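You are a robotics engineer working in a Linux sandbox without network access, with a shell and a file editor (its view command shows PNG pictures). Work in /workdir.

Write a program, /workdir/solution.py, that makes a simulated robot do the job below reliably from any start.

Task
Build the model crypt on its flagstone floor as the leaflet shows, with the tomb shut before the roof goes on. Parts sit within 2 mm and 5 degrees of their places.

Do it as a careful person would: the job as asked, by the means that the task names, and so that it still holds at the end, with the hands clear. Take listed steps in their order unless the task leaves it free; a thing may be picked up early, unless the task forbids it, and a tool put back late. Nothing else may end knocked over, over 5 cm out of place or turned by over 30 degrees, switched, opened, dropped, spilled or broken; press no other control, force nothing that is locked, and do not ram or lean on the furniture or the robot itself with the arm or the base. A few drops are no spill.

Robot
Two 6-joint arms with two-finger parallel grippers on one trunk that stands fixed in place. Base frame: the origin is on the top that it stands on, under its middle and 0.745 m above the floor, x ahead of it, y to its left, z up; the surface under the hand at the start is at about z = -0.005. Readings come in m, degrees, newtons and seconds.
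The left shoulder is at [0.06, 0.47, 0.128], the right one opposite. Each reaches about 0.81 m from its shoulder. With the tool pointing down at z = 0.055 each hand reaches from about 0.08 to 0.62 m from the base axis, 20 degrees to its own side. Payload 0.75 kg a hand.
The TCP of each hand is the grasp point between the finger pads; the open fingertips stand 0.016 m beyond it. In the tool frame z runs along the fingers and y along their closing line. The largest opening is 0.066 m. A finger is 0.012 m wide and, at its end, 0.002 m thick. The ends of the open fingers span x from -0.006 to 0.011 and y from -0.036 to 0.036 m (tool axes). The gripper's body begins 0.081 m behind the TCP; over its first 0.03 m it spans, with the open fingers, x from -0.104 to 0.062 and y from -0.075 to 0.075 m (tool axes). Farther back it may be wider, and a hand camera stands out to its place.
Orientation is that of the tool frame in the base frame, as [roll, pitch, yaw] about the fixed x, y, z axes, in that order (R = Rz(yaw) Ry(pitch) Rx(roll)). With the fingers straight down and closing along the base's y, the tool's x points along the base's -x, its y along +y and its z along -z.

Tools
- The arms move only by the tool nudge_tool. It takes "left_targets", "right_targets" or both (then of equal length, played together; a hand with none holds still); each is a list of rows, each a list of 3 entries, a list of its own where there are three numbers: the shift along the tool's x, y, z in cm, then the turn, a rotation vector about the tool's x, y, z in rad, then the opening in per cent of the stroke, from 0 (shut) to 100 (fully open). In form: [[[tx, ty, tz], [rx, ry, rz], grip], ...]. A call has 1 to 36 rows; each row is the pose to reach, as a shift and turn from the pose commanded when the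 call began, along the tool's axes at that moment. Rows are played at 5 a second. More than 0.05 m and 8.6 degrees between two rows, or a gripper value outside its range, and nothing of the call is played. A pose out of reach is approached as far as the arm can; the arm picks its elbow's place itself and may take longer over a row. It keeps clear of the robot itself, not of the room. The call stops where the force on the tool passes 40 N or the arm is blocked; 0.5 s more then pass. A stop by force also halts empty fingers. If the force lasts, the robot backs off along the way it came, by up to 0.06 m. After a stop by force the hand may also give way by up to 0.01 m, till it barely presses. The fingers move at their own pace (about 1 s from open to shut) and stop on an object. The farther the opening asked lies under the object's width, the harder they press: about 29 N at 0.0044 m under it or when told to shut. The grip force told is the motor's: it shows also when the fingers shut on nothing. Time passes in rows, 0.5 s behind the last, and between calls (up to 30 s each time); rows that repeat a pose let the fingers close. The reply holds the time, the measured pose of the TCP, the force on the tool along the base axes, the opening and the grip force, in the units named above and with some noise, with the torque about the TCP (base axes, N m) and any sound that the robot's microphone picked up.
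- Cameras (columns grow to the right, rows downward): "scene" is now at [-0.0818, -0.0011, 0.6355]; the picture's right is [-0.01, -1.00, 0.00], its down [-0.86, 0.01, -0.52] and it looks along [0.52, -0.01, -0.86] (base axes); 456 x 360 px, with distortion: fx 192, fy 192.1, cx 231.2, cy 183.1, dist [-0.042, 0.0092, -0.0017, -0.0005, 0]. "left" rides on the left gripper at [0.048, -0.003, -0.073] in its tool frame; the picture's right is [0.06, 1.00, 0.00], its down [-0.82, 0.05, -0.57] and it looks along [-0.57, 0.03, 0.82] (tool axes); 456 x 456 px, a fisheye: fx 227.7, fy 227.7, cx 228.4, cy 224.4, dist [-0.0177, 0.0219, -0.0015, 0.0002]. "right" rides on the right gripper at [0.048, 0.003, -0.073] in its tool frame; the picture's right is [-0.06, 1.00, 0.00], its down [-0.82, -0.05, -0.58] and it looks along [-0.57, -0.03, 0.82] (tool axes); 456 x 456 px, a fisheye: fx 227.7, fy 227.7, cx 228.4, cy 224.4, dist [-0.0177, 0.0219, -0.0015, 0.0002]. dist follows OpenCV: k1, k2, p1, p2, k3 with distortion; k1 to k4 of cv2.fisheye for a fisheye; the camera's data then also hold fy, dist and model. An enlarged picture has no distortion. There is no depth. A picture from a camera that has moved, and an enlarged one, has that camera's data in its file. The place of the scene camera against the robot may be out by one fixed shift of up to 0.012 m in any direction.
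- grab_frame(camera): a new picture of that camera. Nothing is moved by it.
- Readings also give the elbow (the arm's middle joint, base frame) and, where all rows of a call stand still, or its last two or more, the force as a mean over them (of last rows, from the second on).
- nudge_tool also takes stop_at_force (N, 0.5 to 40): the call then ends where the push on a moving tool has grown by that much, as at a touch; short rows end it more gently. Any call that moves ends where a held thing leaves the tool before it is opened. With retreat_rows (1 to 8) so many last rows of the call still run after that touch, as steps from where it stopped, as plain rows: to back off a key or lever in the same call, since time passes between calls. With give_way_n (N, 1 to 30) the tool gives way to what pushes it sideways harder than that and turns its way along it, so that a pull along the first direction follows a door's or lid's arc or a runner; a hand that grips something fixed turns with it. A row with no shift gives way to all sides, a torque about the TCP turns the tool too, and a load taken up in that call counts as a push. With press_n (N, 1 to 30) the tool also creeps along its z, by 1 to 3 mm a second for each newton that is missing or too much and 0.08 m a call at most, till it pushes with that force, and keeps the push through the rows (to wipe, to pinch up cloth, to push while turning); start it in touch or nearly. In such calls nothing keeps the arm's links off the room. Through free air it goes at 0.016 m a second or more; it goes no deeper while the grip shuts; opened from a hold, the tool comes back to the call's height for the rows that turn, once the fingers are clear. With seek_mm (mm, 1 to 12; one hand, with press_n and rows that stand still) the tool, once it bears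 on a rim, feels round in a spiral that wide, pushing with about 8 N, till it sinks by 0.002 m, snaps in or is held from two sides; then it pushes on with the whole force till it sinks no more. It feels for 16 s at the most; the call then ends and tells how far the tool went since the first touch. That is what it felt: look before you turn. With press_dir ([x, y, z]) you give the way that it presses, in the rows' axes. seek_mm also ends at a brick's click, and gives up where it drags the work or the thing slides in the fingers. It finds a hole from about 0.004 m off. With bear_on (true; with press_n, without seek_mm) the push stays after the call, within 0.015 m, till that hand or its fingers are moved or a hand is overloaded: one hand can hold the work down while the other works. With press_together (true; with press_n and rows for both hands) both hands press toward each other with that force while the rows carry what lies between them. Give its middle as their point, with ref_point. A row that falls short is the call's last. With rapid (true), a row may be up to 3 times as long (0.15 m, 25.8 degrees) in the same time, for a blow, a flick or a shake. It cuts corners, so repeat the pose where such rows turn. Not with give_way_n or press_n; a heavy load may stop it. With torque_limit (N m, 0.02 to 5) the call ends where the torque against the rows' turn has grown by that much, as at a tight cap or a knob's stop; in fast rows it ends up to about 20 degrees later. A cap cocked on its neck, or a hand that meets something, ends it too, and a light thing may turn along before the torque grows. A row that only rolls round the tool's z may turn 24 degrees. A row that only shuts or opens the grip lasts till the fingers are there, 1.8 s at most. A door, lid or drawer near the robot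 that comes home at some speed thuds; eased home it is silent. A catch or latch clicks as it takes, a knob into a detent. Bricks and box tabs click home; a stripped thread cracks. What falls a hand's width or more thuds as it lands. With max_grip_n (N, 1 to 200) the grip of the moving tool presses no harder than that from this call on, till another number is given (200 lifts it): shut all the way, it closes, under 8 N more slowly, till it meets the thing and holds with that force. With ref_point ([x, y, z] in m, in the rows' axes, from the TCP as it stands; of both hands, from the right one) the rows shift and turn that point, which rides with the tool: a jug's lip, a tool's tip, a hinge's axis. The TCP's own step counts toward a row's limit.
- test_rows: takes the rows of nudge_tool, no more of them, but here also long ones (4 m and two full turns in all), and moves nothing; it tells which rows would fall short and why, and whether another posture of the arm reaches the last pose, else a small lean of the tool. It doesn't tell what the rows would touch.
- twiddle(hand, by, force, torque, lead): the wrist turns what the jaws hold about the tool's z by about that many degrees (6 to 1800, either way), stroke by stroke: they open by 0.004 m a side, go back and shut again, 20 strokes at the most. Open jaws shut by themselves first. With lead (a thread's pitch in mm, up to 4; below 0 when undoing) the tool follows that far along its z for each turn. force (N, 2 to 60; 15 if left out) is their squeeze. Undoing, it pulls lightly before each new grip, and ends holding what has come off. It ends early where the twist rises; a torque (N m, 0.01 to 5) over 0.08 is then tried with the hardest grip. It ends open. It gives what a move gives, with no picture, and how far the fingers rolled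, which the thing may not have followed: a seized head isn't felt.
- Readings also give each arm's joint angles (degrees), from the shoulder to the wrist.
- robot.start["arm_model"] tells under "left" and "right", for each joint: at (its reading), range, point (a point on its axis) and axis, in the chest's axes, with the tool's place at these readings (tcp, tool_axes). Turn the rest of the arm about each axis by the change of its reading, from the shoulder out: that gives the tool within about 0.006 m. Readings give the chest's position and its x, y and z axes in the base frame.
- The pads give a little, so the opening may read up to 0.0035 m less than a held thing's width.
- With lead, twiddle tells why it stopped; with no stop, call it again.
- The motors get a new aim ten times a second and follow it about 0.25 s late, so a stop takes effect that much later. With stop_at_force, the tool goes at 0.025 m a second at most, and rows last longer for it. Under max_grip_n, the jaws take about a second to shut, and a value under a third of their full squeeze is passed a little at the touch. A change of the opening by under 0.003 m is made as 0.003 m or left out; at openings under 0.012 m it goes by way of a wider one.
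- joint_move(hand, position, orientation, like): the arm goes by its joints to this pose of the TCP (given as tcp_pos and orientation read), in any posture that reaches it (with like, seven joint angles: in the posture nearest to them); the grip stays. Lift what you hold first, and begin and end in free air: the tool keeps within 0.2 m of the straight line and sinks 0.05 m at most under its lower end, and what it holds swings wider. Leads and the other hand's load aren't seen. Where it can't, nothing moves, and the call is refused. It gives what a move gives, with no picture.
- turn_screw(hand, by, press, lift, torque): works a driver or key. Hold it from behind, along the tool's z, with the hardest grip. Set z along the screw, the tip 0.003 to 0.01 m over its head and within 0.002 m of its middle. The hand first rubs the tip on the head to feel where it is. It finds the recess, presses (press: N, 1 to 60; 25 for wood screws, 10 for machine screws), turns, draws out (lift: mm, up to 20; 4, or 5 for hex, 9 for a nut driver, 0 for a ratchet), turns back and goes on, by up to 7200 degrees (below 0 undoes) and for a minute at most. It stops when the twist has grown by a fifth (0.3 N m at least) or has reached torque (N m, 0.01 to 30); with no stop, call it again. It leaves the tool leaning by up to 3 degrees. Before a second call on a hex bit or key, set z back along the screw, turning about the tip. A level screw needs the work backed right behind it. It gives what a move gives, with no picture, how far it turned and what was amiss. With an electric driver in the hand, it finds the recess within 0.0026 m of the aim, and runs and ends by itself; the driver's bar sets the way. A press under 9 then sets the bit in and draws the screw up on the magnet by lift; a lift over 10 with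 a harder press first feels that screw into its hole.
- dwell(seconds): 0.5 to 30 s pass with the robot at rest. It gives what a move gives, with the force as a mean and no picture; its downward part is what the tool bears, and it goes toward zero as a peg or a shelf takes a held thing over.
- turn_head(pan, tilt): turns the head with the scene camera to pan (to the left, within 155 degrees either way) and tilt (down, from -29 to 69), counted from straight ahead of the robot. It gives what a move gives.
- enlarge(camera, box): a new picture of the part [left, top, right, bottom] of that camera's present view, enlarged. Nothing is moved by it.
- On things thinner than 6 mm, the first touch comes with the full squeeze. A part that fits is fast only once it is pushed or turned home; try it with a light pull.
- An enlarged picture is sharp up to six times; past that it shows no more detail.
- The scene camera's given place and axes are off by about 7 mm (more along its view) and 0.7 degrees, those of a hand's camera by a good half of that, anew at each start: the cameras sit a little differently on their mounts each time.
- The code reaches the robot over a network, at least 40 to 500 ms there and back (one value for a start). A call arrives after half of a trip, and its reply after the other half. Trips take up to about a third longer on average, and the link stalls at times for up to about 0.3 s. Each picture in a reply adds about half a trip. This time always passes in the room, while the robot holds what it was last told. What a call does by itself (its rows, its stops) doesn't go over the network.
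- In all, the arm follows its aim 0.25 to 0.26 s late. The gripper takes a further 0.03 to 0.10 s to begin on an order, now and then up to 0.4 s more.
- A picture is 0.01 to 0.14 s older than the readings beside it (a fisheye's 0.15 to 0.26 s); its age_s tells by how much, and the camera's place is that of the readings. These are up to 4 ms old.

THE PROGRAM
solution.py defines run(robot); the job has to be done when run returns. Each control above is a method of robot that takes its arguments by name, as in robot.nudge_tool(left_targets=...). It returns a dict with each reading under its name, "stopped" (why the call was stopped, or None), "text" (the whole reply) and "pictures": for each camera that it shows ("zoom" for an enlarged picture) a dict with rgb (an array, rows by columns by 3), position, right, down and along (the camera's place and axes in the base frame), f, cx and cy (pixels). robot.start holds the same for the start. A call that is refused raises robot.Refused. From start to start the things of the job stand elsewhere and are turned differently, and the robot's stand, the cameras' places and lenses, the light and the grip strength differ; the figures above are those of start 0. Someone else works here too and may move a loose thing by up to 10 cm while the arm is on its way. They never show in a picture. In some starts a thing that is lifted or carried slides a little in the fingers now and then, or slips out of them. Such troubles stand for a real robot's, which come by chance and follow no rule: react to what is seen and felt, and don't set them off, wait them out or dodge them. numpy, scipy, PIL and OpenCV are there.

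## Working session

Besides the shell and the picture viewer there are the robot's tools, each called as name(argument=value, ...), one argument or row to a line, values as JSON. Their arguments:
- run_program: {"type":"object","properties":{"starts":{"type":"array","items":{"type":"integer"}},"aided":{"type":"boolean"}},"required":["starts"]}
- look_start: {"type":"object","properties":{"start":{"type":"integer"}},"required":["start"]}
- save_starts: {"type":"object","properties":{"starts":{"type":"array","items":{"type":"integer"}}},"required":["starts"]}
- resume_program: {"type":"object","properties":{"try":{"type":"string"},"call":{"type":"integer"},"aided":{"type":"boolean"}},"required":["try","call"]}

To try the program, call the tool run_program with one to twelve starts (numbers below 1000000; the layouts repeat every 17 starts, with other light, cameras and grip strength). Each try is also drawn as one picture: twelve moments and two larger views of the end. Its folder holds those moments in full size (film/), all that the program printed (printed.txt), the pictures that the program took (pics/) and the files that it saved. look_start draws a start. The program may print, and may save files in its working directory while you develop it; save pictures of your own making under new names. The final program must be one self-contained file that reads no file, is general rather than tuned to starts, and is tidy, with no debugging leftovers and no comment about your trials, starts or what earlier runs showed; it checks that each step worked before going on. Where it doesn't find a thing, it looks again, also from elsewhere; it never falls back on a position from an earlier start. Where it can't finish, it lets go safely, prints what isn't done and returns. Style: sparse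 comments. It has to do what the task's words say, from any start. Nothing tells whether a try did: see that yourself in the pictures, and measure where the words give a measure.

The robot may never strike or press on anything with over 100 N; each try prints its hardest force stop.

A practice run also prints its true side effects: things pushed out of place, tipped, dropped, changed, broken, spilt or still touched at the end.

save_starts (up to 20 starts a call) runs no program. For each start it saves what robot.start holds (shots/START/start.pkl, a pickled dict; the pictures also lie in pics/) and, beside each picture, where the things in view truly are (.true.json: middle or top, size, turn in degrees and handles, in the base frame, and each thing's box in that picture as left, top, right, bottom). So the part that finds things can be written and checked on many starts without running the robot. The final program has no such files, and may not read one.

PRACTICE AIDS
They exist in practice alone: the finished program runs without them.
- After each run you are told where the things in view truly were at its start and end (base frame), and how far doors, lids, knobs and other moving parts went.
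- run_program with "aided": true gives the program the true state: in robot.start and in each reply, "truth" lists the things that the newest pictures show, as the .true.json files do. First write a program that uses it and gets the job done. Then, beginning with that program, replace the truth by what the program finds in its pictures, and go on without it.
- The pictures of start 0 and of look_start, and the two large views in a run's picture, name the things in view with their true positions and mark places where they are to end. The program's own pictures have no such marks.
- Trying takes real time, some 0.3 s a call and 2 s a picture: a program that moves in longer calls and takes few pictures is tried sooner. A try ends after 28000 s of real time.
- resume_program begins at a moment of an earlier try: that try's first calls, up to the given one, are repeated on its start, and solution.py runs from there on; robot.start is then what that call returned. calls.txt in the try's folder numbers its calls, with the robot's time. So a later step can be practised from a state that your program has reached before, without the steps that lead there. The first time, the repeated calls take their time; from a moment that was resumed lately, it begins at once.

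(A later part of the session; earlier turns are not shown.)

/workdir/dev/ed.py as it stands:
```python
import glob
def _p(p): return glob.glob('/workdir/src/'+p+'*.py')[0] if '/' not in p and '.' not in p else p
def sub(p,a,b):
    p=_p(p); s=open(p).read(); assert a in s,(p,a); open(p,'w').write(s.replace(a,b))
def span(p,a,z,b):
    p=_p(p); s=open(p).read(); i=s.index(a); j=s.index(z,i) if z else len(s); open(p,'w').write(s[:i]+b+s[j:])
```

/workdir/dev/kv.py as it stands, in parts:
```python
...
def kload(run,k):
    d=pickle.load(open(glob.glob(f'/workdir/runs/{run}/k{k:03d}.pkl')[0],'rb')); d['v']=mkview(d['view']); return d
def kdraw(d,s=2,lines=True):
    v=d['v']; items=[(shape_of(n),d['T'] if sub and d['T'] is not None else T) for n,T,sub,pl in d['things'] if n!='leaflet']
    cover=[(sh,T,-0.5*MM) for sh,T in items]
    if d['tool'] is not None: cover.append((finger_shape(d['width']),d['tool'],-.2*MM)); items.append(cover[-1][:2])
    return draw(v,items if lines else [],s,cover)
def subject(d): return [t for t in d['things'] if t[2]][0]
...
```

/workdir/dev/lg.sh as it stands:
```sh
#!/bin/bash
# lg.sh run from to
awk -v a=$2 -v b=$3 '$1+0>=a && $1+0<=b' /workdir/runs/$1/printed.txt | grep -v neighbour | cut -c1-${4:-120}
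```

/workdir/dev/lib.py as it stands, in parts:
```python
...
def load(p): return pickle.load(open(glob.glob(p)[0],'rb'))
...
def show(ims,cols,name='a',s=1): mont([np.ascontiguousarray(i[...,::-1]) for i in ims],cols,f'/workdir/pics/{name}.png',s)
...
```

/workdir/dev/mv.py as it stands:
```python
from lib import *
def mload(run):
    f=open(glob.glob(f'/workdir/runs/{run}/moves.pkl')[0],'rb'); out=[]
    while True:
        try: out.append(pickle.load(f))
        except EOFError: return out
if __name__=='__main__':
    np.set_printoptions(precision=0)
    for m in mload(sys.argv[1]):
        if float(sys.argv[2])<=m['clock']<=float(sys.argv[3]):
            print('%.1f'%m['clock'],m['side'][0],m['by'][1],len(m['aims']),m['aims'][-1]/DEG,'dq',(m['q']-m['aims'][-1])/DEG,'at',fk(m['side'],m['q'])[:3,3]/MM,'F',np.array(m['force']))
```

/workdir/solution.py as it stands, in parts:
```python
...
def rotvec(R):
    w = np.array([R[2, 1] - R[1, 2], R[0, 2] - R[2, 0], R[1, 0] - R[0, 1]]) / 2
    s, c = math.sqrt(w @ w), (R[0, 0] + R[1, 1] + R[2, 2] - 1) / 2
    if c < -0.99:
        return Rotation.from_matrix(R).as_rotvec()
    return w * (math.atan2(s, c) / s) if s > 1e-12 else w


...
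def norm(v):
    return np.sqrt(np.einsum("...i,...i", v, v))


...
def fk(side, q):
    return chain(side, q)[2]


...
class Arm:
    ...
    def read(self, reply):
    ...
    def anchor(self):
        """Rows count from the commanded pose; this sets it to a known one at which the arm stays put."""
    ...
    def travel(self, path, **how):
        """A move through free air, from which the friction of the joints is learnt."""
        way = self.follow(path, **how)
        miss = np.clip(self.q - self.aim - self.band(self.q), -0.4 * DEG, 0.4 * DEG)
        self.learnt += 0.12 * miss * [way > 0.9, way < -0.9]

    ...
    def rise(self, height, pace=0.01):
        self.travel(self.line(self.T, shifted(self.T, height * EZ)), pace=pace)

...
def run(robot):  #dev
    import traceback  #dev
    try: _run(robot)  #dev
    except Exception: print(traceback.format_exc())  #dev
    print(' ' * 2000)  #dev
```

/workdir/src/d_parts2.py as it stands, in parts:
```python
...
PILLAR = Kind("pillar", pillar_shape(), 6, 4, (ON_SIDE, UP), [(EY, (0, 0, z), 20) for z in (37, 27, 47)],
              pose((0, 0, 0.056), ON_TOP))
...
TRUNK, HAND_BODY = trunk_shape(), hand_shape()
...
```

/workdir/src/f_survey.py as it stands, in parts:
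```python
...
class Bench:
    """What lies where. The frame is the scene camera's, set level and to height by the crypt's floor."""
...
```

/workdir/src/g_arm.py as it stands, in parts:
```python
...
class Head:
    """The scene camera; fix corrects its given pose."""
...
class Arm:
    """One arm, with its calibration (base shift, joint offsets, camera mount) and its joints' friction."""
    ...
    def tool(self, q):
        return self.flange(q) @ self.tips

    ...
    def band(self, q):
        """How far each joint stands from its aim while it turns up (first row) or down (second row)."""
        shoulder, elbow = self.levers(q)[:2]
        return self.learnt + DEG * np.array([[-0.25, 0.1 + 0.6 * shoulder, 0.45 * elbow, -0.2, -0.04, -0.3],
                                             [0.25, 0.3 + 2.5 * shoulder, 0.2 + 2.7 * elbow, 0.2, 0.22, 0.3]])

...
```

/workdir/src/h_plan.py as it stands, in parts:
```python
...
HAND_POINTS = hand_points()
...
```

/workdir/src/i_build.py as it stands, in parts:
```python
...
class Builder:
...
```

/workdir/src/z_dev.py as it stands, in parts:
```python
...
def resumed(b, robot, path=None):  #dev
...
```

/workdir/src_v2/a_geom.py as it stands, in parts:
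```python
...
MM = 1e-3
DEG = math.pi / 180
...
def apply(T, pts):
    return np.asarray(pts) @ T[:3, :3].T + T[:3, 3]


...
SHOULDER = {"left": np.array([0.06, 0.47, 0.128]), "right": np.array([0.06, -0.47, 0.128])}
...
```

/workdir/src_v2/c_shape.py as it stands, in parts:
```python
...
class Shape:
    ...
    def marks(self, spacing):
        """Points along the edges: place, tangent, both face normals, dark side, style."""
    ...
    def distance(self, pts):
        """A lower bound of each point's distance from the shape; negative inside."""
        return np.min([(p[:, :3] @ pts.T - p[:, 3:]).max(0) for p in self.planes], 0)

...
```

View /workdir/pics/a.png

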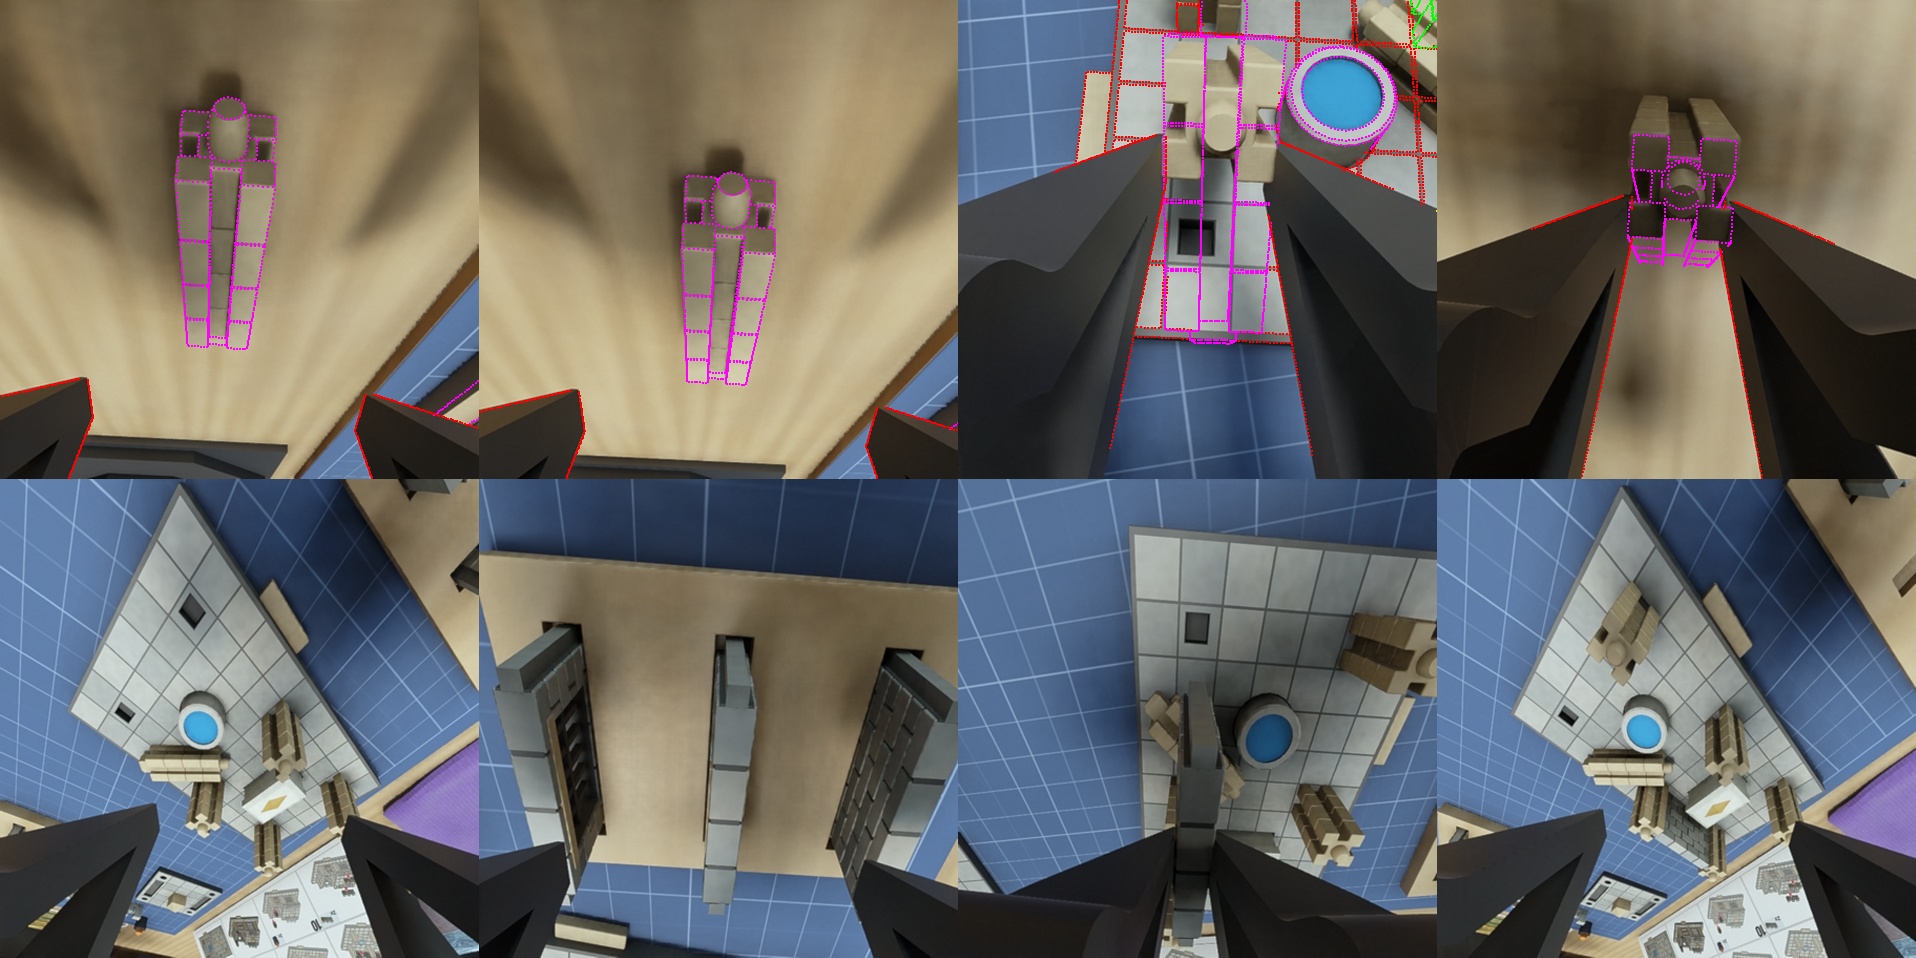

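```bash
cd /workdir; grep 'LEG\|INSERTED' runs/020_start112/printed.txt | head -20; dev/lg.sh 020_start112 563 563; dev/lg.sh 020_start112 405 449; cd dev; python3 mv.py 020_start112 440 458;  python3 mv.py 020_start112 490 530; rm -f ../pics/a.png; python3 - <<'E'
from kv import *
show([kdraw(kload('020_start112',k),1.05,l) for k,l in ((44,0),(45,0),(45,1),(50,0))],4)
E
echo done
```

```text
114 LEG left tomb to [-40.0 0.0 -4.0] 0.18 [20.1 20.0]
156 INSERTED tomb 2
161 LEG left well to [40.0 0.0 -4.0] 0.07 [9.5 10.5]
189 INSERTED well 1
194 LEG left lid to [-40.0 0.0 9.0] 0.90 [19.9 19.5]
215 INSERTED lid 1
220 LEG right pillar to [0.0 40.0 0.0] 0.03 [9.9 10.5]
255 INSERTED pillar 1
260 LEG left pillar to [-80.0 -40.0 0.0] 6.05 [40.4 50.0]
274 LEG left pillar to [-80.0 40.0 0.0] 2.47 [31.7 59.9]
329 INSERTED pillar 3
334 LEG left pillar to [-80.0 -40.0 0.0] 4.54 [41.4 48.9]
367 INSERTED pillar 1
372 LEG left pillar to [0.0 -40.0 0.0] 0.90 [41.5 50.6]
407 INSERTED pillar 1
412 LEG right pillar to [80.0 40.0 0.0] 0.04 [0.1 0.8]
444 INSERTED pillar 1
449 LEG right pillar to None 3.49 [19.6 20.0]
490 LEG left pillar to [80.0 -40.0 0.0] 0.61 [38.9 50.0]
503 LEG left pillar to [80.0 -40.0 0.0] 2.64 [40.1 50.0]
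563   crypt 0.55 700 [-0.1 -0.3 -0.7 0.1 -0.2 0.2]
563   seated pillar 0.49 0.49 0.74 [0.4 0.3 0.7] 0.39
563   seated pillar 0.49 0.49 1.00 [0.2 0.0 0.1] 0.01
563   seated well 0.62 0.69 0.91 [0.3 0.0 3.6] 0.09
563   seated lid 0.54 0.54 0.91 [0.7 0.6 0.1] 0.59
563   seated pillar 0.43 0.43 0.99 [0.1 0.1 0.7] 0.10
563   seated tomb 0.59 0.73 0.09 [0.4 0.3 1.7] 0.21
563   seated pillar 0.49 0.49 0.96 [0.1 0.1 0.2] 0.08
563   seated pillar 0.25 0.25 0.99 [0.8 0.1 0.2] 0.10
563 INSPECT [] k53
563 LEG left pillar to [80.0 -40.0 0.0] 2.36 [32.0 60.2]
405   lower -3.64 [-1.6 -0.6 -0.1 0.0 -0.0 0.2]
405   crypt 0.59 700 [0.3 0.3 -0.2 -0.0 -0.1 -0.1]
405   hold 0.56 [55.8 56.2 55.5] 0.88 [-1.2 0.5 -0.3 -0.4 -0.1 0.7] k40
405   seat 0.97 0.79 [-1.4 -0.9 0.7 0.8 -0.3 0.3]
407   lower -3.50 [-1.2 -0.9 0.9 0.1 -0.7 0.1]
407 INSERTED pillar 1
412   crypt 0.57 700 [-0.4 -1.1 0.6 -0.2 0.2 -0.1]
412   seated pillar 0.58 0.58 0.96 [0.3 0.1 0.3] 0.30
412 LEG right pillar to [80.0 40.0 0.0] 0.04 [0.1 0.8]
425 identify pillar 0.52 0.52 1.00 [-0.8 -1.2 1.6 0.1 -0.0 -0.5] k42
429   down 0 0.50 [0.0 0.1 -0.4 -0.0 -0.0 -0.1] [1.2 0.0 -0.6 0.1 -0.2 0.2]
431   grip 19.20 [1.0 0.8 -0.3 0.0 0.2 0.3]
435   crypt 0.81 665 [-0.2 1.8 -0.6 0.8 0.1 0.7]
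435   hold 0.49 [48.8 48.8 48.7] 1.00 [-0.2 0.6 -0.6 -0.8 -0.0 0.3] k43
440   hover 4 [-0.4 -0.6 0.2] [0.1 -0.3 0.1 -0.1 0.0 0.0]
442   crypt 0.78 700 [0.1 -0.0 -0.0 0.1 0.1 -0.0]
442   hold 0.49 [48.7 48.7 48.7] 0.99 [-0.2 0.1 0.1 -0.1 -0.0 -0.3] k44
442   seat 0.89 0.85 [-0.3 -0.0 0.9 0.2 0.1 0.2]
444   lower -3.50 [-0.3 0.4 -0.3 0.1 0.0 0.2]
444 INSERTED pillar 1
449   crypt 0.74 700 [-0.0 0.2 -0.3 0.2 -0.0 0.1]
449   seated pillar 0.45 0.45 0.99 [0.3 0.0 0.3] 0.11
449 LEG right pillar to None 3.49 [19.6 20.0]
440.5 r hover 2 [ 63.  33.  67.  -0.  79. -18.] dq [ 0.  1.  1.  0. -0.  0.] at [289. -13.  78.] F [ 0.  1. -0.]
441.7 r insert 2 [ 63.  35.  68.  -0.  77. -18.] dq [ 0.  0.  0.  0. -0.  0.] at [288. -12.  70.] F [0. 1. 2.]
443.8 r lower 3 [ 63.  35.  69.  -0.  76. -17.] dq [ 0.  0. -0.  0.  0. -0.] at [289. -12.  68.] F [-1.  0.  8.]
444.9 r release 1 [ 63.  34.  68.   0.  77. -17.] dq [ 0.  1.  1. -0.  0.  0.] at [289. -12.  68.] F [-1. -5. -2.]
446.9 r release 3 [ 63.  34.  68.   0.  77. -17.] dq [0. 1. 0. 0. 0. 0.] at [288. -12.  68.] F [-0.  1.  0.]
449.3 r travel 8 [ 63.  31.  62.   0.  84. -18.] dq [ 0.  2.  1. -0.  0.  0.] at [288. -11. 113.] F [-0.  1. -4.]
456.9 r travel 23 [  78.   49.   47.   20.   89. -107.] dq [-0.  0.  1. -0. -1.  0.] at [113.  78.  54.] F [-0. -2.  2.]
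490.0 r travel 8 [ 76. -14. 139.   9.  36. -21.] dq [ 0.  1.  1. -0.  0. -0.] at [ 115. -185.   63.] F [-0. -0. -4.]
495.2 r travel 21 [  1.  -5.  96.   1.  89. -90.] dq [ 0.  1.  1.  0. -0.  0.] at [ 394. -463.  217.] F [-5.  1. -4.]
503.1 l travel 35 [-84.  42.  67.  -7.  31.   9.] dq [-0.  1. -0.  0.  1. -0.] at [ 118. -183.   53.] F [ 0. -1.  3.]
507.6 l travel 8 [-84.  39.  74.  -6.  26.   7.] dq [ 0.  1.  0.  0.  0. -0.] at [ 117. -169.   51.] F [ 1. -1.  2.]
511.7 l travel 9 [-84.  43.  75.  -8.  21.  10.] dq [-0.  1. -0.  0.  0. -0.] at [ 116. -170.   11.] F [-1. -1.  3.]
513.6 l hover 3 [-84.  42.  74.  -7.  22.   9.] dq [-0.  1.  1.  0.  0.  0.] at [ 117. -169.   10.] F [-1.  4.  0.]
515.6 l pick 4 [-84.  42.  74.  -7.  22.   9.] dq [-0.  1.  1.  0.  0. -0.] at [ 117. -168.   10.] F [0. 5. 0.]
522.2 l travel 29 [-79.  18. 109.  62.  53.  69.] dq [-0.  0.  0. -0. -0.  0.] at [281.  69.  79.] F [-1. -0.  2.]
528.5 l travel 14 [-79.  10. 104.  56.  59.  81.] dq [-0.  2.  1. -0. -0. -0.] at [279.  65. 141.] F [-0. -0. -5.]
done
```

View /workdir/pics/a.png

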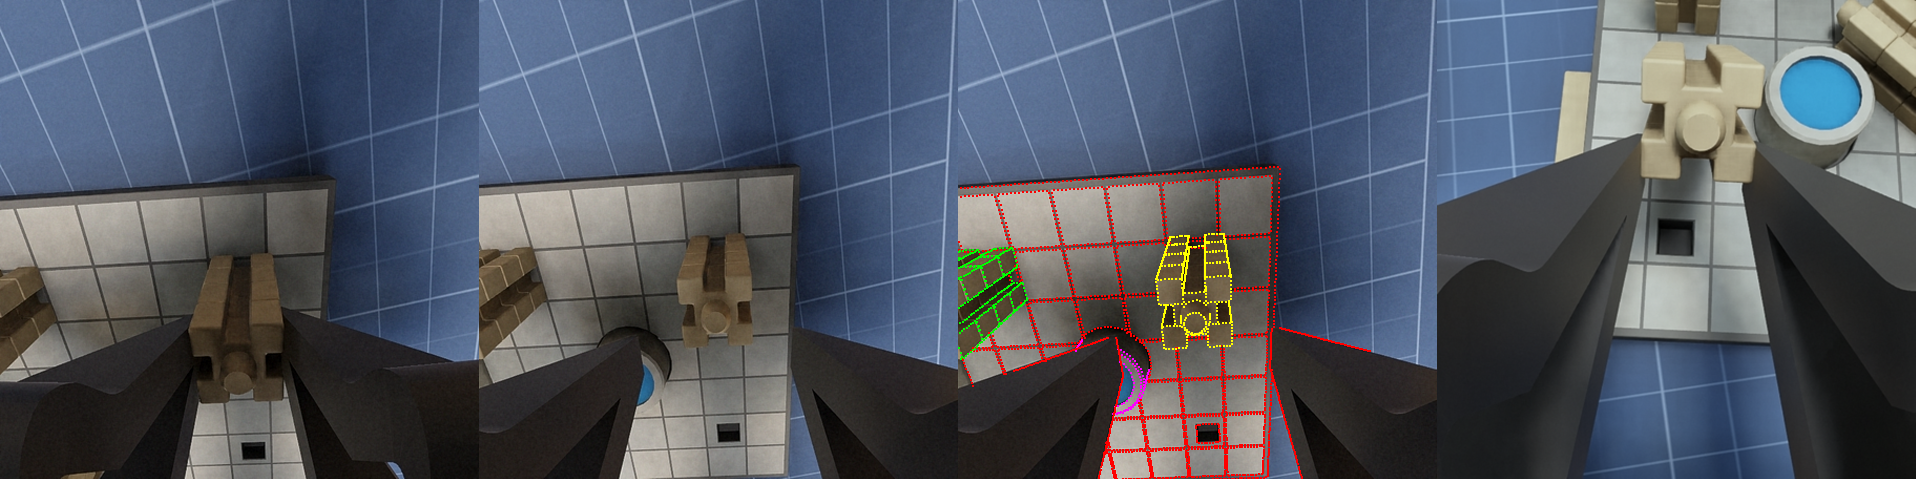

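```bash
cd /workdir/dev; cat > cp.py <<'E'
from mv import *
class FakeRobot:
    class Refused(Exception): pass
    start=load('/workdir/shots/0/start.pkl')
def restore(run,t):
    f=max([p for p in glob.glob(f'/workdir/runs/{run}/cp*.pkl') if float(p[-11:-4])<=t+.6])
    b=Builder.__new__(Builder); b.robot=FakeRobot(); b.bench=Bench(); b.head=Head.__new__(Head); b.arms=[Arm(b.robot,s) for s in SHOULDER]; b.overview=None; b.inspected=True
    return resumed(b,b.robot,f)
E
python3 - <<'E'
from cp import *
from kv import kload,subject
np.set_printoptions(precision=0)
b=restore('020_start112',503); a=b.arms[0]
d=kload('020_start112',50); hold=inv(d['tool'])@subject(d)[1]
M=mload('020_start112')
for t in (503.1,522.2):
  m=[m for m in M if abs(m['clock']-t)<.06][0]
  for q in m['aims']:
    T=a.tool(q+a.band(q).mean(0)); P=apply(T@hold,PILLAR.shape.marks(2*MM)[:,:3]); H=apply(T,HAND_POINTS[:,:3])
    ds=[min(t.shape.distance(apply(inv(t.T),X)).min() for t in b.bench.built) for X in (P,H)]
    print(q/DEG,T[:3,3]/MM,'foot',(T@hold)[:3,3]/MM,np.array(ds)/MM, 'mast %.0f'%(TRUNK.distance(H).min()/MM))
  print()
E
```

```text
[ 1. -7. 99. -2. 85. 90.] [397. 460. 217.] foot [397. 434. 175.] [341. 289.] mast 193
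[-1. -6. 98. -2. 84. 87.] [407. 445. 215.] foot [408. 419. 173.] [328. 279.] mast 201
[-5. -4. 97. -2. 82. 84.] [420. 421. 212.] foot [422. 395. 170.] [307. 258.] mast 204
[-9. -2. 95. -2. 80. 80.] [432. 396. 209.] foot [435. 369. 168.] [284. 240.] mast 212
[-12.   0.  93.  -2.  78.  77.] [442. 371. 206.] foot [446. 343. 165.] [259. 223.] mast 222
[-15.   2.  92.  -3.  76.  74.] [449. 344. 203.] foot [454. 316. 162.] [234. 219.] mast 232
[-19.   4.  90.  -3.  74.  71.] [454. 317. 199.] foot [460. 288. 160.] [207. 216.] mast 242
[-22.   5.  89.  -3.  73.  67.] [458. 289. 196.] foot [464. 260. 157.] [180. 203.] mast 236
[-25.   7.  88.  -3.  71.  64.] [459. 262. 193.] foot [466. 231. 154.] [152. 182.] mast 235
[-28.   9.  86.  -3.  69.  61.] [458. 234. 189.] foot [466. 203. 152.] [129. 161.] mast 233
[-31.  10.  85.  -3.  68.  58.] [456. 207. 186.] foot [463. 174. 149.] [118. 148.] mast 230
[-34.  12.  84.  -4.  66.  55.] [451. 179. 182.] foot [459. 146. 146.] [ 97. 126.] mast 225
[-37.  13.  82.  -4.  64.  53.] [445. 152. 178.] foot [453. 118. 143.] [ 69. 104.] mast 219
[-40.  15.  81.  -4.  63.  50.] [437. 126. 175.] foot [445.  90. 141.] [54. 82.] mast 212
[-43.  17.  80.  -4.  61.  47.] [428. 100. 171.] foot [436.  63. 138.] [49. 76.] mast 221
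[-46.  18.  78.  -4.  60.  44.] [416.  74. 167.] foot [424.  37. 135.] [44. 72.] mast 218
[-48.  20.  77.  -4.  58.  42.] [404.  50. 163.] foot [411.  12. 132.] [43. 62.] mast 223
[-51.  21.  76.  -4.  57.  39.] [389.  26. 159.] foot [397. -13. 130.] [43. 58.] mast 234
[-54.  22.  75.  -5.  55.  36.] [374.   3. 156.] foot [381. -37. 127.] [33. 54.] mast 219
[-57.  24.  74.  -5.  54.  34.] [357. -19. 152.] foot [363. -60. 124.] [30. 50.] mast 203
[-59.  25.  72.  -5.  53.  31.] [339. -40. 148.] foot [345. -82. 121.] [35. 46.] mast 188
[-62.  27.  71.  -5.  51.  29.] [319. -60. 144.] foot [ 325. -102.  118.] [37. 49.] mast 171
[-64.  28.  70.  -5.  50.  26.] [299. -79. 140.] foot [ 304. -122.  115.] [38. 45.] mast 162
[-67.  29.  69.  -5.  48.  24.] [278. -97. 136.] foot [ 282. -140.  112.] [46. 54.] mast 148
[-69.  31.  68.  -5.  47.  21.] [ 255. -114.  132.] foot [ 259. -158.  109.] [66. 63.] mast 129
[-72.  32.  67.  -6.  46.  19.] [ 232. -129.  128.] foot [ 235. -174.  106.] [82. 64.] mast 113
[-74.  33.  66.  -6.  44.  17.] [ 208. -143.  124.] foot [ 211. -188.  103.] [86. 62.] mast 97
[-77.  35.  65.  -6.  43.  14.] [ 184. -156.  120.] foot [ 185. -202.  100.] [101.  65.] mast 84
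[-79.  36.  64.  -6.  42.  12.] [ 158. -168.  116.] foot [ 159. -214.   97.] [117.  86.] mast 72
[-82.  37.  63.  -6.  40.  10.] [ 132. -178.  112.] foot [ 133. -225.   94.] [132.  89.] mast 53
[-84.  39.  62.  -6.  39.   7.] [ 107. -187.  107.] foot [ 107. -234.   89.] [146.  92.] mast 34
[-84.  40.  65.  -7.  35.   8.] [ 108. -184.   74.] foot [ 107. -230.   56.] [142.  80.] mast 34
[-84.  41.  67.  -7.  32.   9.] [ 108. -183.   54.] foot [ 108. -229.   37.] [142.  80.] mast 34
[-84.  42.  67.  -7.  31.   9.] [ 108. -183.   46.] foot [ 108. -229.   28.] [141.  78.] mast 35
[-84.  42.  67.  -7.  31.   9.] [ 108. -183.   46.] foot [ 108. -229.   28.] [141.  78.] mast 35

[-84.  40.  74.  -7.  24.   8.] [ 107. -175.   37.] foot [ 107. -222.   21.] [135.  68.] mast 29
[-84.  39.  73.  -6.  26.   8.] [ 106. -175.   54.] foot [ 106. -222.   39.] [135.  79.] mast 28
[-84.  36.  71.  -6.  30.   7.] [ 105. -174.   82.] foot [ 105. -222.   66.] [134.  80.] mast 28
[-84.  35.  69.  -5.  34.   7.] [ 105. -174.  109.] foot [ 105. -221.   93.] [134.  87.] mast 27
[-84.  33.  68.  -4.  37.   8.] [ 112. -170.  125.] foot [ 111. -217.  109.] [128.  99.] mast 31
[-84.  32.  71.  -1.  38.  11.] [ 121. -156.  114.] foot [ 120. -202.   95.] [112.  96.] mast 33
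[-83.  31.  73.   2.  39.  14.] [ 129. -146.  109.] foot [ 127. -191.   89.] [100.  95.] mast 31
[-83.  30.  74.   5.  39.  18.] [ 137. -135.  105.] foot [ 135. -179.   82.] [88. 91.] mast 30
[-83.  30.  76.   8.  40.  21.] [ 146. -124.  102.] foot [ 143. -167.   77.] [79. 83.] mast 26
[-83.  29.  78.  11.  41.  24.] [ 154. -113.   99.] foot [ 151. -154.   72.] [67. 74.] mast 22
[-82.  28.  80.  14.  42.  27.] [ 163. -101.   96.] foot [ 159. -141.   67.] [60. 65.] mast 21
[-82.  27.  82.  17.  43.  30.] [172. -90.  94.] foot [ 168. -128.   62.] [54. 59.] mast 20
[-82.  26.  84.  20.  44.  33.] [181. -79.  92.] foot [ 177. -115.   59.] [49. 57.] mast 20
[-82.  25.  85.  23.  45.  36.] [189. -67.  91.] foot [ 186. -101.   56.] [44. 57.] mast 22
[-81.  24.  87.  26.  46.  40.] [198. -56.  91.] foot [196. -88.  53.] [38. 54.] mast 26
[-81.  23.  89.  29.  47.  43.] [207. -44.  91.] foot [205. -74.  51.] [31. 47.] mast 30
[-81.  22.  91.  32.  48.  46.] [216. -33.  91.] foot [215. -60.  50.] [26. 40.] mast 26
[-81.  21.  93.  35.  49.  49.] [224. -21.  92.] foot [224. -46.  49.] [21. 32.] mast 21
[-80.  20.  95.  38.  50.  52.] [232. -10.  94.] foot [234. -32.  50.] [15. 26.] mast 22
[-80.  19.  96.  41.  50.  55.] [241.   1.  96.] foot [244. -18.  50.] [11. 19.] mast 28
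[-80.  18.  98.  44.  51.  59.] [248.  12.  99.] foot [254.  -4.  52.] [ 6. 17.] mast 36
[-80.  17. 100.  47.  52.  62.] [256.  23. 102.] foot [263.   9.  55.] [ 9. 22.] mast 43
[-80.  16. 102.  51.  53.  65.] [264.  33. 105.] foot [273.  22.  58.] [21. 31.] mast 45
[-79.  16. 104.  54.  54.  68.] [271.  43. 109.] foot [282.  36.  62.] [34. 37.] mast 47
[-79.  15. 106.  57.  55.  71.] [278.  53. 113.] foot [292.  48.  66.] [39. 45.] mast 51
[-79.  14. 108.  60.  56.  74.] [284.  62. 116.] foot [300.  60.  69.] [42. 50.] mast 57
[-79.  17. 109.  62.  54.  70.] [283.  62.  88.] foot [299.  61.  41.] [14. 43.] mast 55
[-79.  18. 109.  62.  53.  69.] [283.  62.  80.] foot [299.  61.  33.] [ 6. 42.] mast 56
[-79.  18. 109.  62.  53.  69.] [283.  62.  80.] foot [299.  61.  33.] [ 6. 42.] mast 56
```

```bash
cd /workdir; dev/lg.sh 020_start112 825 900 130 | grep -v 'crypt'; echo ...;  dev/lg.sh 020_start112 960 1085 130 | grep -v 'crypt\|seated'; echo ...;  dev/lg.sh 020_start112 1215 1330 130 | grep -v 'crypt\|seated\|side\|lower'
```

```text
825 LEG left pillar to [80.0 40.0 0.0] 0.64 [39.8 50.0]
839 identify pillar 0.55 0.55 1.00 [-3.3 -0.3 -4.5 -0.6 0.0 -0.8] k84
839 LEG right pillar to [80.0 40.0 0.0] 2.70 [20.3 70.0]
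852 identify pillar 0.67 0.71 1.00 [3.5 -1.7 2.9 0.5 0.1 0.2] k85
856   down 0 0.64 [0.0 -0.3 0.2 0.1 -0.0 -0.0] [1.1 0.0 0.4 0.4 -0.1 -0.1]
858   grip 19.20 [-0.2 1.1 -0.0 -0.2 0.2 -0.1]
865   hold 0.57 [51.1 56.5 50.0] 1.00 [2.0 0.2 -3.3 -0.2 5.2 0.3] k86
873   hover 5 [-0.9 0.0 0.1] [0.3 0.6 2.0 0.4 -0.1 0.1]
874   hold 0.51 [51.2 51.0 51.1] 1.00 [0.6 0.1 -1.2 -0.0 1.8 0.2] k87
874   seat 7.28 7.10 [0.3 0.5 7.3 -0.8 0.3 -0.1]
876   hold 0.55 [55.0 54.5 54.8] 1.00 [-0.2 -0.0 0.7 -0.1 0.2 0.1] k88
880   hover 2 [0.4 0.8 0.3] [0.5 0.1 1.1 0.4 0.0 0.0]
881   hold 0.50 [49.5 50.3 50.8] 1.00 [0.5 0.0 -1.5 -0.1 1.2 -0.2] k89
881   seat 7.11 7.05 [0.4 0.8 7.0 -0.0 -0.3 -0.0]
883   hold 0.53 [52.9 53.2 53.2] 1.00 [-0.5 0.0 0.8 -0.2 -0.7 -0.1] k90
886   hover 2 [0.3 0.0 -1.4] [-0.1 0.1 1.6 0.3 -0.0 0.1]
888   hold 0.50 [50.3 50.5 51.3] 1.00 [0.3 0.1 -0.5 -0.3 0.6 -0.0] k91
888   seat 7.12 6.95 [0.3 -0.6 6.8 0.8 0.1 0.5]
890   hold 0.50 [49.5 49.4 49.9] 1.00 [-0.3 0.0 0.5 -0.2 -0.3 -0.2] k92
894   hover 2 [0.0 -0.5 0.4] [-0.1 0.6 1.8 0.4 -0.1 0.1]
895   hold 0.48 [48.0 48.5 47.4] 1.00 [0.3 0.1 -0.7 -0.3 -0.2 -0.1] k93
895   seat 7.37 7.15 [0.2 -0.6 6.9 1.2 -0.2 0.7]
898   hold 0.53 [51.5 53.1 52.3] 1.00 [-0.6 0.0 1.3 -0.3 -2.1 -0.0] k94
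...
961   hold 0.51 [50.9 52.0 51.1] 1.00 [-0.3 -0.0 0.5 0.2 -1.1 -0.0] k108
964   hover 2 [-0.1 0.0 -0.8] [-0.5 1.1 1.9 0.2 -0.2 0.1]
966   hold 0.47 [46.5 47.3 44.3] 1.00 [-0.1 -0.1 0.3 -0.0 -0.2 -0.2] k109
966   seat 8.24 7.97 [1.0 2.9 7.8 0.8 -0.8 0.1]
979 recheck floor 0.65 [-0.1 -0.9 0.1 -0.1 -0.1 0.1]
979 survey k110 {} [('window wall', 0.44)]
993   hold 0.57 [56.7 56.8 56.4] 1.00 [-0.1 -0.1 0.4 0.4 -2.7 0.0] k111
996   lower 24.13 [-0.8 -1.3 24.4 0.1 0.2 -0.0]
998   lower 16.40 [-0.0 -0.6 16.7 0.1 0.2 -0.2]
1000   lower 8.75 [-0.3 -0.1 9.3 -0.0 0.3 -0.2]
1001   lower 8.00 [-0.1 0.1 8.0 -0.1 0.2 -0.2]
1003   lower 0.03 [-0.3 0.2 2.5 -0.0 0.3 -0.2]
1004   lower -5.00 [-0.4 0.7 0.1 0.2 0.1 -0.1]
1015 INSPECT [] k112
1015 LEG left pillar to [80.0 40.0 0.0] 0.65 [49.8 39.9]
1030 identify pillar 0.27 0.33 1.00 [-6.7 7.2 11.2 -23.3 0.5 -0.4] k113
1041 recheck floor 0.66 [0.3 0.3 0.4 -0.0 -0.1 0.0]
1041 gone pillar 0.67 1.00
1041 survey k114 {} [('window wall', 0.44)]
1055 cal right 0.59 [1.0 5.3 -9.7 -0.4 0.8 0.6]
1065 cal right 0.60 [2.5 1.2 0.7 -0.4 -0.1 -0.4]
1072 cal right 0.61 [-1.8 1.9 0.8 0.1 0.0 0.0]
1083 cal right 0.56 [-0.0 0.5 -0.5 0.1 0.0 0.0]
...
1220   hold 0.56 [56.4 56.6 56.7] 0.53 [0.2 1.0 0.2 -1.0 0.4 -0.0] k127 k128
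1220   seat 0.17 -0.00 [-0.3 -0.2 -0.0 0.4 0.2 0.3]
1223 INSERTED window wall 1
1228 LEG right window wall to [-80.0 0.0 0.0] 0.91 [29.7 30.4]
1238 identify window wall 0.65 0.64 1.00 [-1.9 -0.5 0.0 -0.2 1.0 -0.6] k130
1242   down 0 0.57 [-0.2 -0.2 -0.0 0.0 0.0 0.2] [-0.8 0.9 -0.2 0.2 0.2 -0.1]
1244   grip 9.20 [1.1 -0.7 0.4 0.3 0.2 -0.1]
1255 recheck floor 0.64 [1.2 0.3 0.1 -0.2 0.4 -0.1]
1255 survey k131 {} []
1269 INSPECT [] k132
1269 LEG right window wall to [-80.0 0.0 0.0] 0.98 [39.9 30.1]
1279 identify window wall 0.48 0.65 1.00 [2.1 -1.4 -0.6 0.1 -2.9 0.3] k133
1284   down 0 0.58 [0.4 0.3 0.7 0.1 0.1 0.2] [0.4 0.9 0.1 0.2 0.1 -0.4]
1286   grip 9.20 [0.9 -0.2 0.0 0.4 0.1 -0.5]
1296   hold 0.54 [53.9 54.1 53.8] 0.99 [3.0 0.4 2.0 -0.4 4.3 0.2] k134 k135
1305   hover 4 [0.5 0.3 -2.6] [-0.5 1.2 3.7 0.2 -0.2 0.1]
1306   hold 0.55 [54.6 54.6 54.4] 0.99 [-0.3 -0.2 0.2 0.1 -0.1 -0.0] k136 k137
1306   seat 49.56 49.12 [-0.2 0.4 49.1 -0.5 1.1 0.1]
1314   hold 0.50 [50.3 50.3 50.2] 0.99 [0.1 0.4 -0.1 -0.4 0.1 -0.1] k138 k139
1314   seat 20.57 20.40 [-0.9 -0.8 20.4 0.1 -0.7 -0.3]
1317   hold 0.52 [51.8 51.5 51.8] 0.99 [0.1 0.3 -0.0 -0.3 0.1 -0.1] k140 k141
1317   seat 17.20 17.00 [-0.4 -0.8 17.0 0.2 -0.7 -0.4]
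1324   hold 0.47 [46.6 46.5 46.7] 0.98 [0.1 0.3 0.5 -0.3 0.4 -0.1] k142 k143
1324   seat 0.01 -0.49 [-0.0 0.0 -0.4 0.7 -0.7 0.0]
1327 INSERTED window wall 1
```

```bash
cd /workdir/dev; rm -f ../pics/a.png; python3 kv.py 020_start112 1.05 4 86 87 -87 89 93 111 113 133 && echo done
```

```text
done
```

View /workdir/pics/a.png

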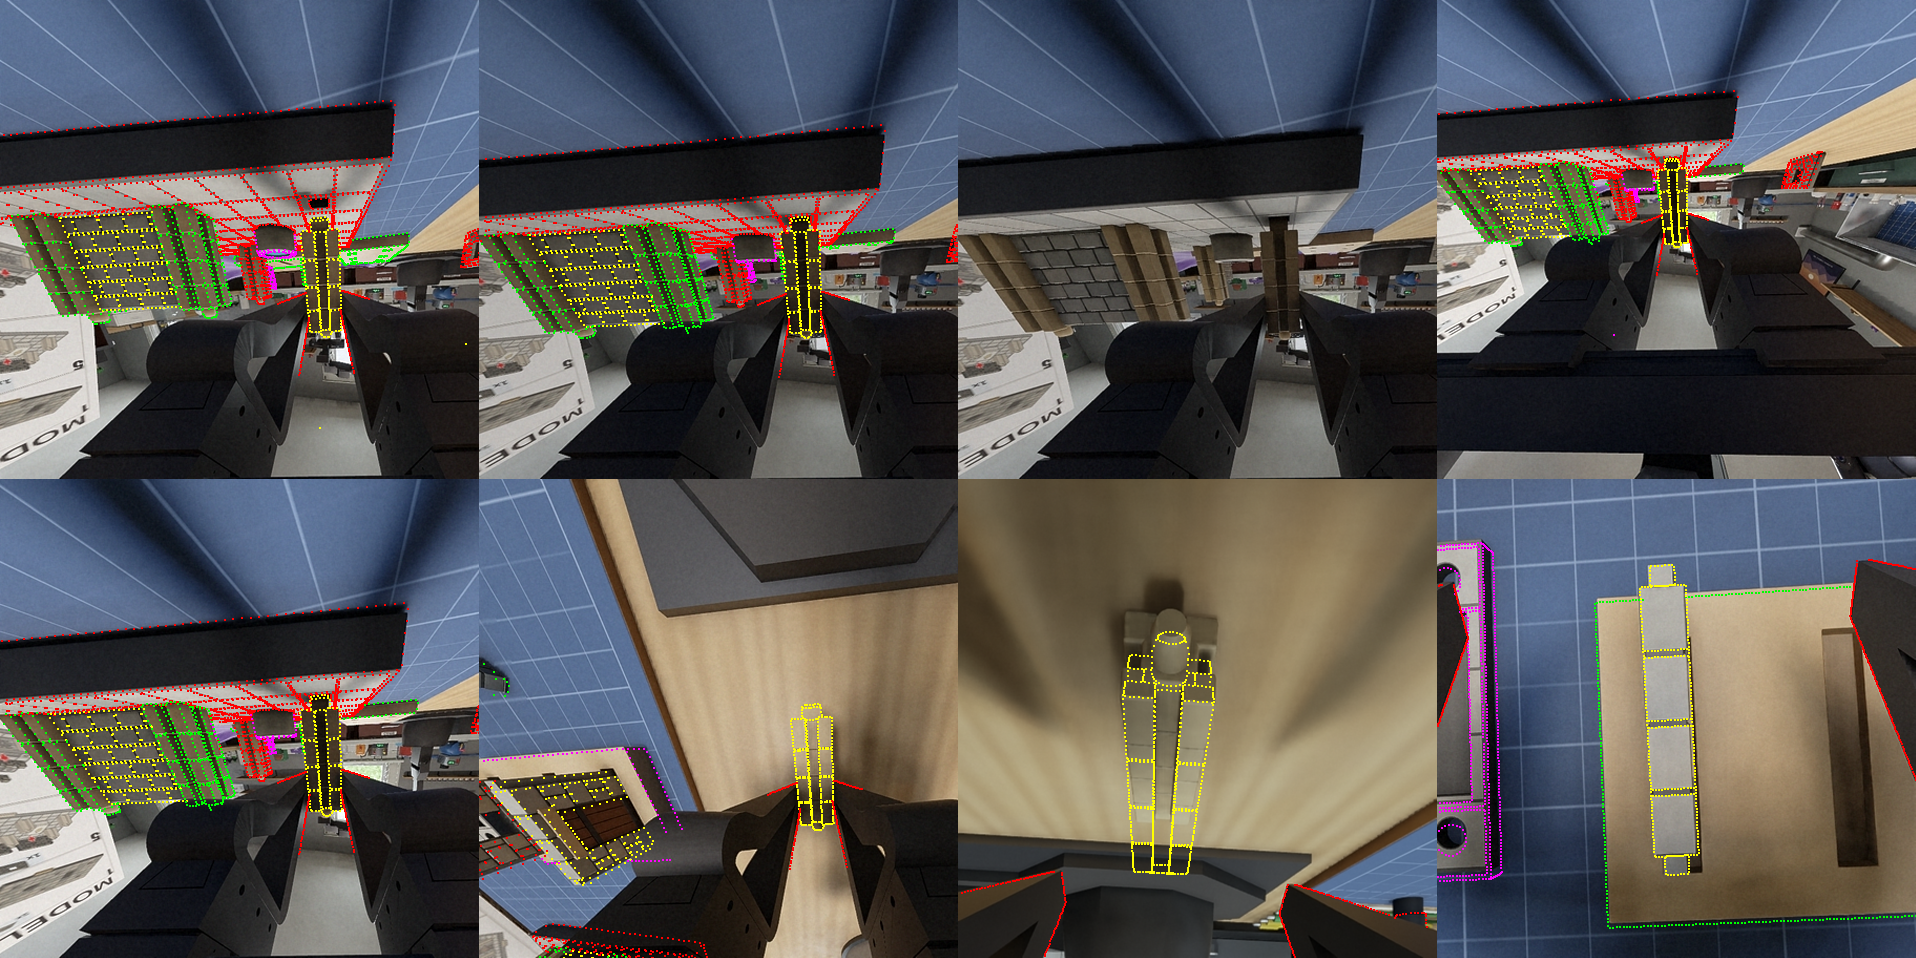

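```bash
cd /workdir; cp runs/020_start114/cp00378.2.pkl dev/resume.pkl; cat > dev/exp8.py <<'E'
def _run(robot):
    b=Builder(robot); b=resumed(b,robot); a=b.arms[0]; a.read(robot.start); a.aim=None
    a.anchor()
    def rows(qs): 
        return [[(S[:3,3]*100).tolist(),rotvec(S[:3,:3]).tolist(),100] for S in [inv(fk('left',a.aim))@fk('left',q) for q in qs]]
    q=np.array([-94,-4,155,45,59,30])*DEG
    path=list(np.linspace(a.aim,q,5)[1:])
    r=robot.test_rows(left_targets=rows(path)); print({k:v for k,v in r.items() if k!='pictures'})
    r=robot.nudge_tool(left_targets=rows(path+path[-1:])); print(r['text'],r['stopped'])
    r=robot.nudge_tool(left_targets=[[[0,0,-1],[0,0,0],100]]*2); print(r['text'][:400],r['stopped'])
    a.read(r); a.aim=None; a.rise(.1)
    out=[]; rng=np.random.default_rng(0); t0=time.time()
    a.travel([np.array([-60,-15,120,0,75,0])*DEG])
    while len(out)<500 and time.time()-t0<900:
        q=np.array([rng.uniform(-110,-10),rng.uniform(-45,25),rng.uniform(115,172),rng.uniform(-80,80),rng.uniform(15,110),rng.uniform(-150,150)])*DEG
        T=fk('left',q)
        if not(0<T[2,3]<.15) or T[2,2]>-.4 or norm(T[:2,3]-SHOULDER['left'][:2])<.12: continue
        try: r=robot.test_rows(left_targets=rows(np.linspace(a.aim,q,7)[1:]))['text']
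        except robot.Refused as e: r='REFUSED '+str(e)
        out.append((q,r))
    pickle.dump(out,open('o.pkl','wb')); print(len(out),time.time()-t0)
E
cat src/*.py dev/exp8.py > solution.py
```

```text
(no output)
```

resume_program(
  try="020_start114",
  call=186,
)

```text
start 114: the program ran to its end; ended at 388 s after 3 calls; force stops 0; side effects: none; picture: runs/021_start114/film.png
truly, at the start (base frame, m): crypt floor middle [0.401, 0.102, 0.012], turned 176.0 degrees; crypt pillar middle [0.214, 0.237, 0.03], turned -87.0 degrees; crypt pillar middle [0.247, 0.067, 0.039], turned 32.0 degrees; crypt pillar middle [0.202, 0.097, 0.03], turned -78.0 degrees; crypt pillar middle [0.336, 0.338, 0.046], turned -96.0 degrees; crypt pillar middle [0.183, 0.342, 0.005], turned 124.0 degrees; crypt pillar middle [0.169, 0.195, 0.005], turned 126.0 degrees; plain wall middle [0.51, 0.248, 0.037], turned -96.0 degrees; window wall middle [0.338, -0.167, 0.037], turned -96.0 degrees; window wall middle [0.461, 0.253, 0.037], turned -96.0 degrees; plain wall middle [0.288, -0.162, 0.037], turned -96.0 degrees; barred wall middle [0.411, 0.258, 0.037], turned -96.0 degrees; door wall middle [0.238, -0.157, 0.037], turned -96.0 degrees; stone tomb middle [0.365, 0.4, 0.014], turned 153.0 degrees; tomb lid middle [0.554, 0.336, 0.013], turned 24.0 degrees; stone well middle [0.136, 0.32, 0.006], turned 175.0 degrees
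truly, at the end (base frame, m): crypt floor middle [0.401, 0.102, 0.012], turned 176.0 degrees; crypt pillar middle [0.323, 0.142, 0.047], turned -94.0 degrees; crypt pillar middle [0.403, 0.137, 0.047], turned -4.0 degrees; crypt pillar middle [0.478, 0.052, 0.047], turned -4.0 degrees; crypt pillar middle [0.483, 0.132, 0.047], turned -94.0 degrees; crypt pillar middle [0.183, 0.342, 0.005], turned 124.0 degrees; crypt pillar middle [0.169, 0.195, 0.005], turned 126.0 degrees; plain wall middle [0.51, 0.248, 0.037], turned -96.0 degrees; window wall middle [0.338, -0.167, 0.037], turned -96.0 degrees; window wall middle [0.461, 0.253, 0.037], turned -96.0 degrees; plain wall middle [0.288, -0.162, 0.037], turned -96.0 degrees; barred wall middle [0.411, 0.258, 0.037], turned -96.0 degrees; door wall middle [0.238, -0.157, 0.037], turned -96.0 degrees; stone tomb middle [0.441, 0.094, 0.026], turned 176.0 degrees; tomb lid middle [0.441, 0.094, 0.039], turned -4.0 degrees; stone well middle [0.361, 0.1, 0.027], turned -139.0 degrees
"solution.py", line 2132, in run
    try: _run(robot)  #dev
         ~~~~^^^^^^^
  File "solution.py", line 2136, in _run
    b=Builder(robot); b=resumed(b,robot); a=b.arms[0]; a.read(robot.start); a.aim=None
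  File "solution.py", line 1633, in __init__
    self.arms = [Arm(robot, side) for side in SHOULDER]
                 ~~~^^^^^^^^^^^^^
  File "solution.py", line 1196, in __init__
    self.lens = robot.start["pictures"][side]
                ~~~~~~~~~~~~~~~~~~~~~~~^^^^^^
KeyError: 'left'
```

```bash
cd /workdir/dev; python3 - <<'E'
from ed import *
sub('z_',"    import traceback  #dev\n","    import traceback  #dev\n    if robot.start['clock'] > 1: robot.start = dict(robot.dwell(seconds=1), pictures={s: robot.grab_frame(camera=s)['pictures'][s] for s in SHOULDER})  #dev\n")
E
cd ..; cat src/*.py dev/exp8.py > solution.py
```

```text
(no output)
```

resume_program(
  try="020_start114",
  call=186,
)

```text
start 114: the program ran to its end; ended at 623 s after 513 calls; force stops 0; side effects: none; picture: runs/022_start114/film.png
truly, at the start (base frame, m): crypt floor middle [0.401, 0.102, 0.012], turned 176.0 degrees; crypt pillar middle [0.214, 0.237, 0.03], turned -87.0 degrees; crypt pillar middle [0.247, 0.067, 0.039], turned 32.0 degrees; crypt pillar middle [0.202, 0.097, 0.03], turned -78.0 degrees; crypt pillar middle [0.336, 0.338, 0.046], turned -96.0 degrees; crypt pillar middle [0.183, 0.342, 0.005], turned 124.0 degrees; crypt pillar middle [0.169, 0.195, 0.005], turned 126.0 degrees; plain wall middle [0.51, 0.248, 0.037], turned -96.0 degrees; window wall middle [0.338, -0.167, 0.037], turned -96.0 degrees; window wall middle [0.461, 0.253, 0.037], turned -96.0 degrees; plain wall middle [0.288, -0.162, 0.037], turned -96.0 degrees; barred wall middle [0.411, 0.258, 0.037], turned -96.0 degrees; door wall middle [0.238, -0.157, 0.037], turned -96.0 degrees; stone tomb middle [0.365, 0.4, 0.014], turned 153.0 degrees; tomb lid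 middle [0.554, 0.336, 0.013], turned 24.0 degrees; stone well middle [0.136, 0.32, 0.006], turned 175.0 degrees
truly, at the end (base frame, m): crypt floor middle [0.401, 0.102, 0.012], turned 176.0 degrees; crypt pillar middle [0.323, 0.142, 0.047], turned -94.0 degrees; crypt pillar middle [0.403, 0.137, 0.047], turned -4.0 degrees; crypt pillar middle [0.478, 0.052, 0.047], turned -4.0 degrees; crypt pillar middle [0.483, 0.132, 0.047], turned -94.0 degrees; crypt pillar middle [0.183, 0.342, 0.005], turned 124.0 degrees; crypt pillar middle [0.169, 0.195, 0.005], turned 126.0 degrees; plain wall middle [0.51, 0.248, 0.037], turned -96.0 degrees; window wall middle [0.338, -0.167, 0.037], turned -96.0 degrees; window wall middle [0.461, 0.253, 0.037], turned -96.0 degrees; plain wall middle [0.288, -0.162, 0.037], turned -96.0 degrees; barred wall middle [0.411, 0.258, 0.037], turned -96.0 degrees; door wall middle [0.238, -0.157, 0.037], turned -96.0 degrees; stone tomb middle [0.441, 0.094, 0.026], turned 176.0 degrees; tomb lid middle [0.441, 0.094, 0.039], turned -4.0 degrees; stone well middle [0.361, 0.1, 0.027], turned -139.0 degrees
, [0.0, 1.0, 0.0], [0.0, 0.0, 1.0]]
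head pan, tilt: [-0.1, 58.1] None
clock: 395.3
left_tcp_pos: [0.1657, 0.3308, 0.0502]
left_orientation: [-179.9, -42.0, 22.4]
left_ft_force: [1.4, 0.3, -3.9]
left_torque: [-0.04, -0.03, -0.06]
left_gripper_width: 0.066
left_gripper_force: 0.1
left_joint angles: [95.4, -10.3, 0.0, 151.9, -40.0, 67.2, -36.7]
left_elbow: [0.0599, 0.4648, 0.4341]
right_tcp_pos: [0.3738, -0.4757, 0.2207]
right_orientation: [-178.5, -1.3, -90.1]
right_f None
500 187.91158390045166
```

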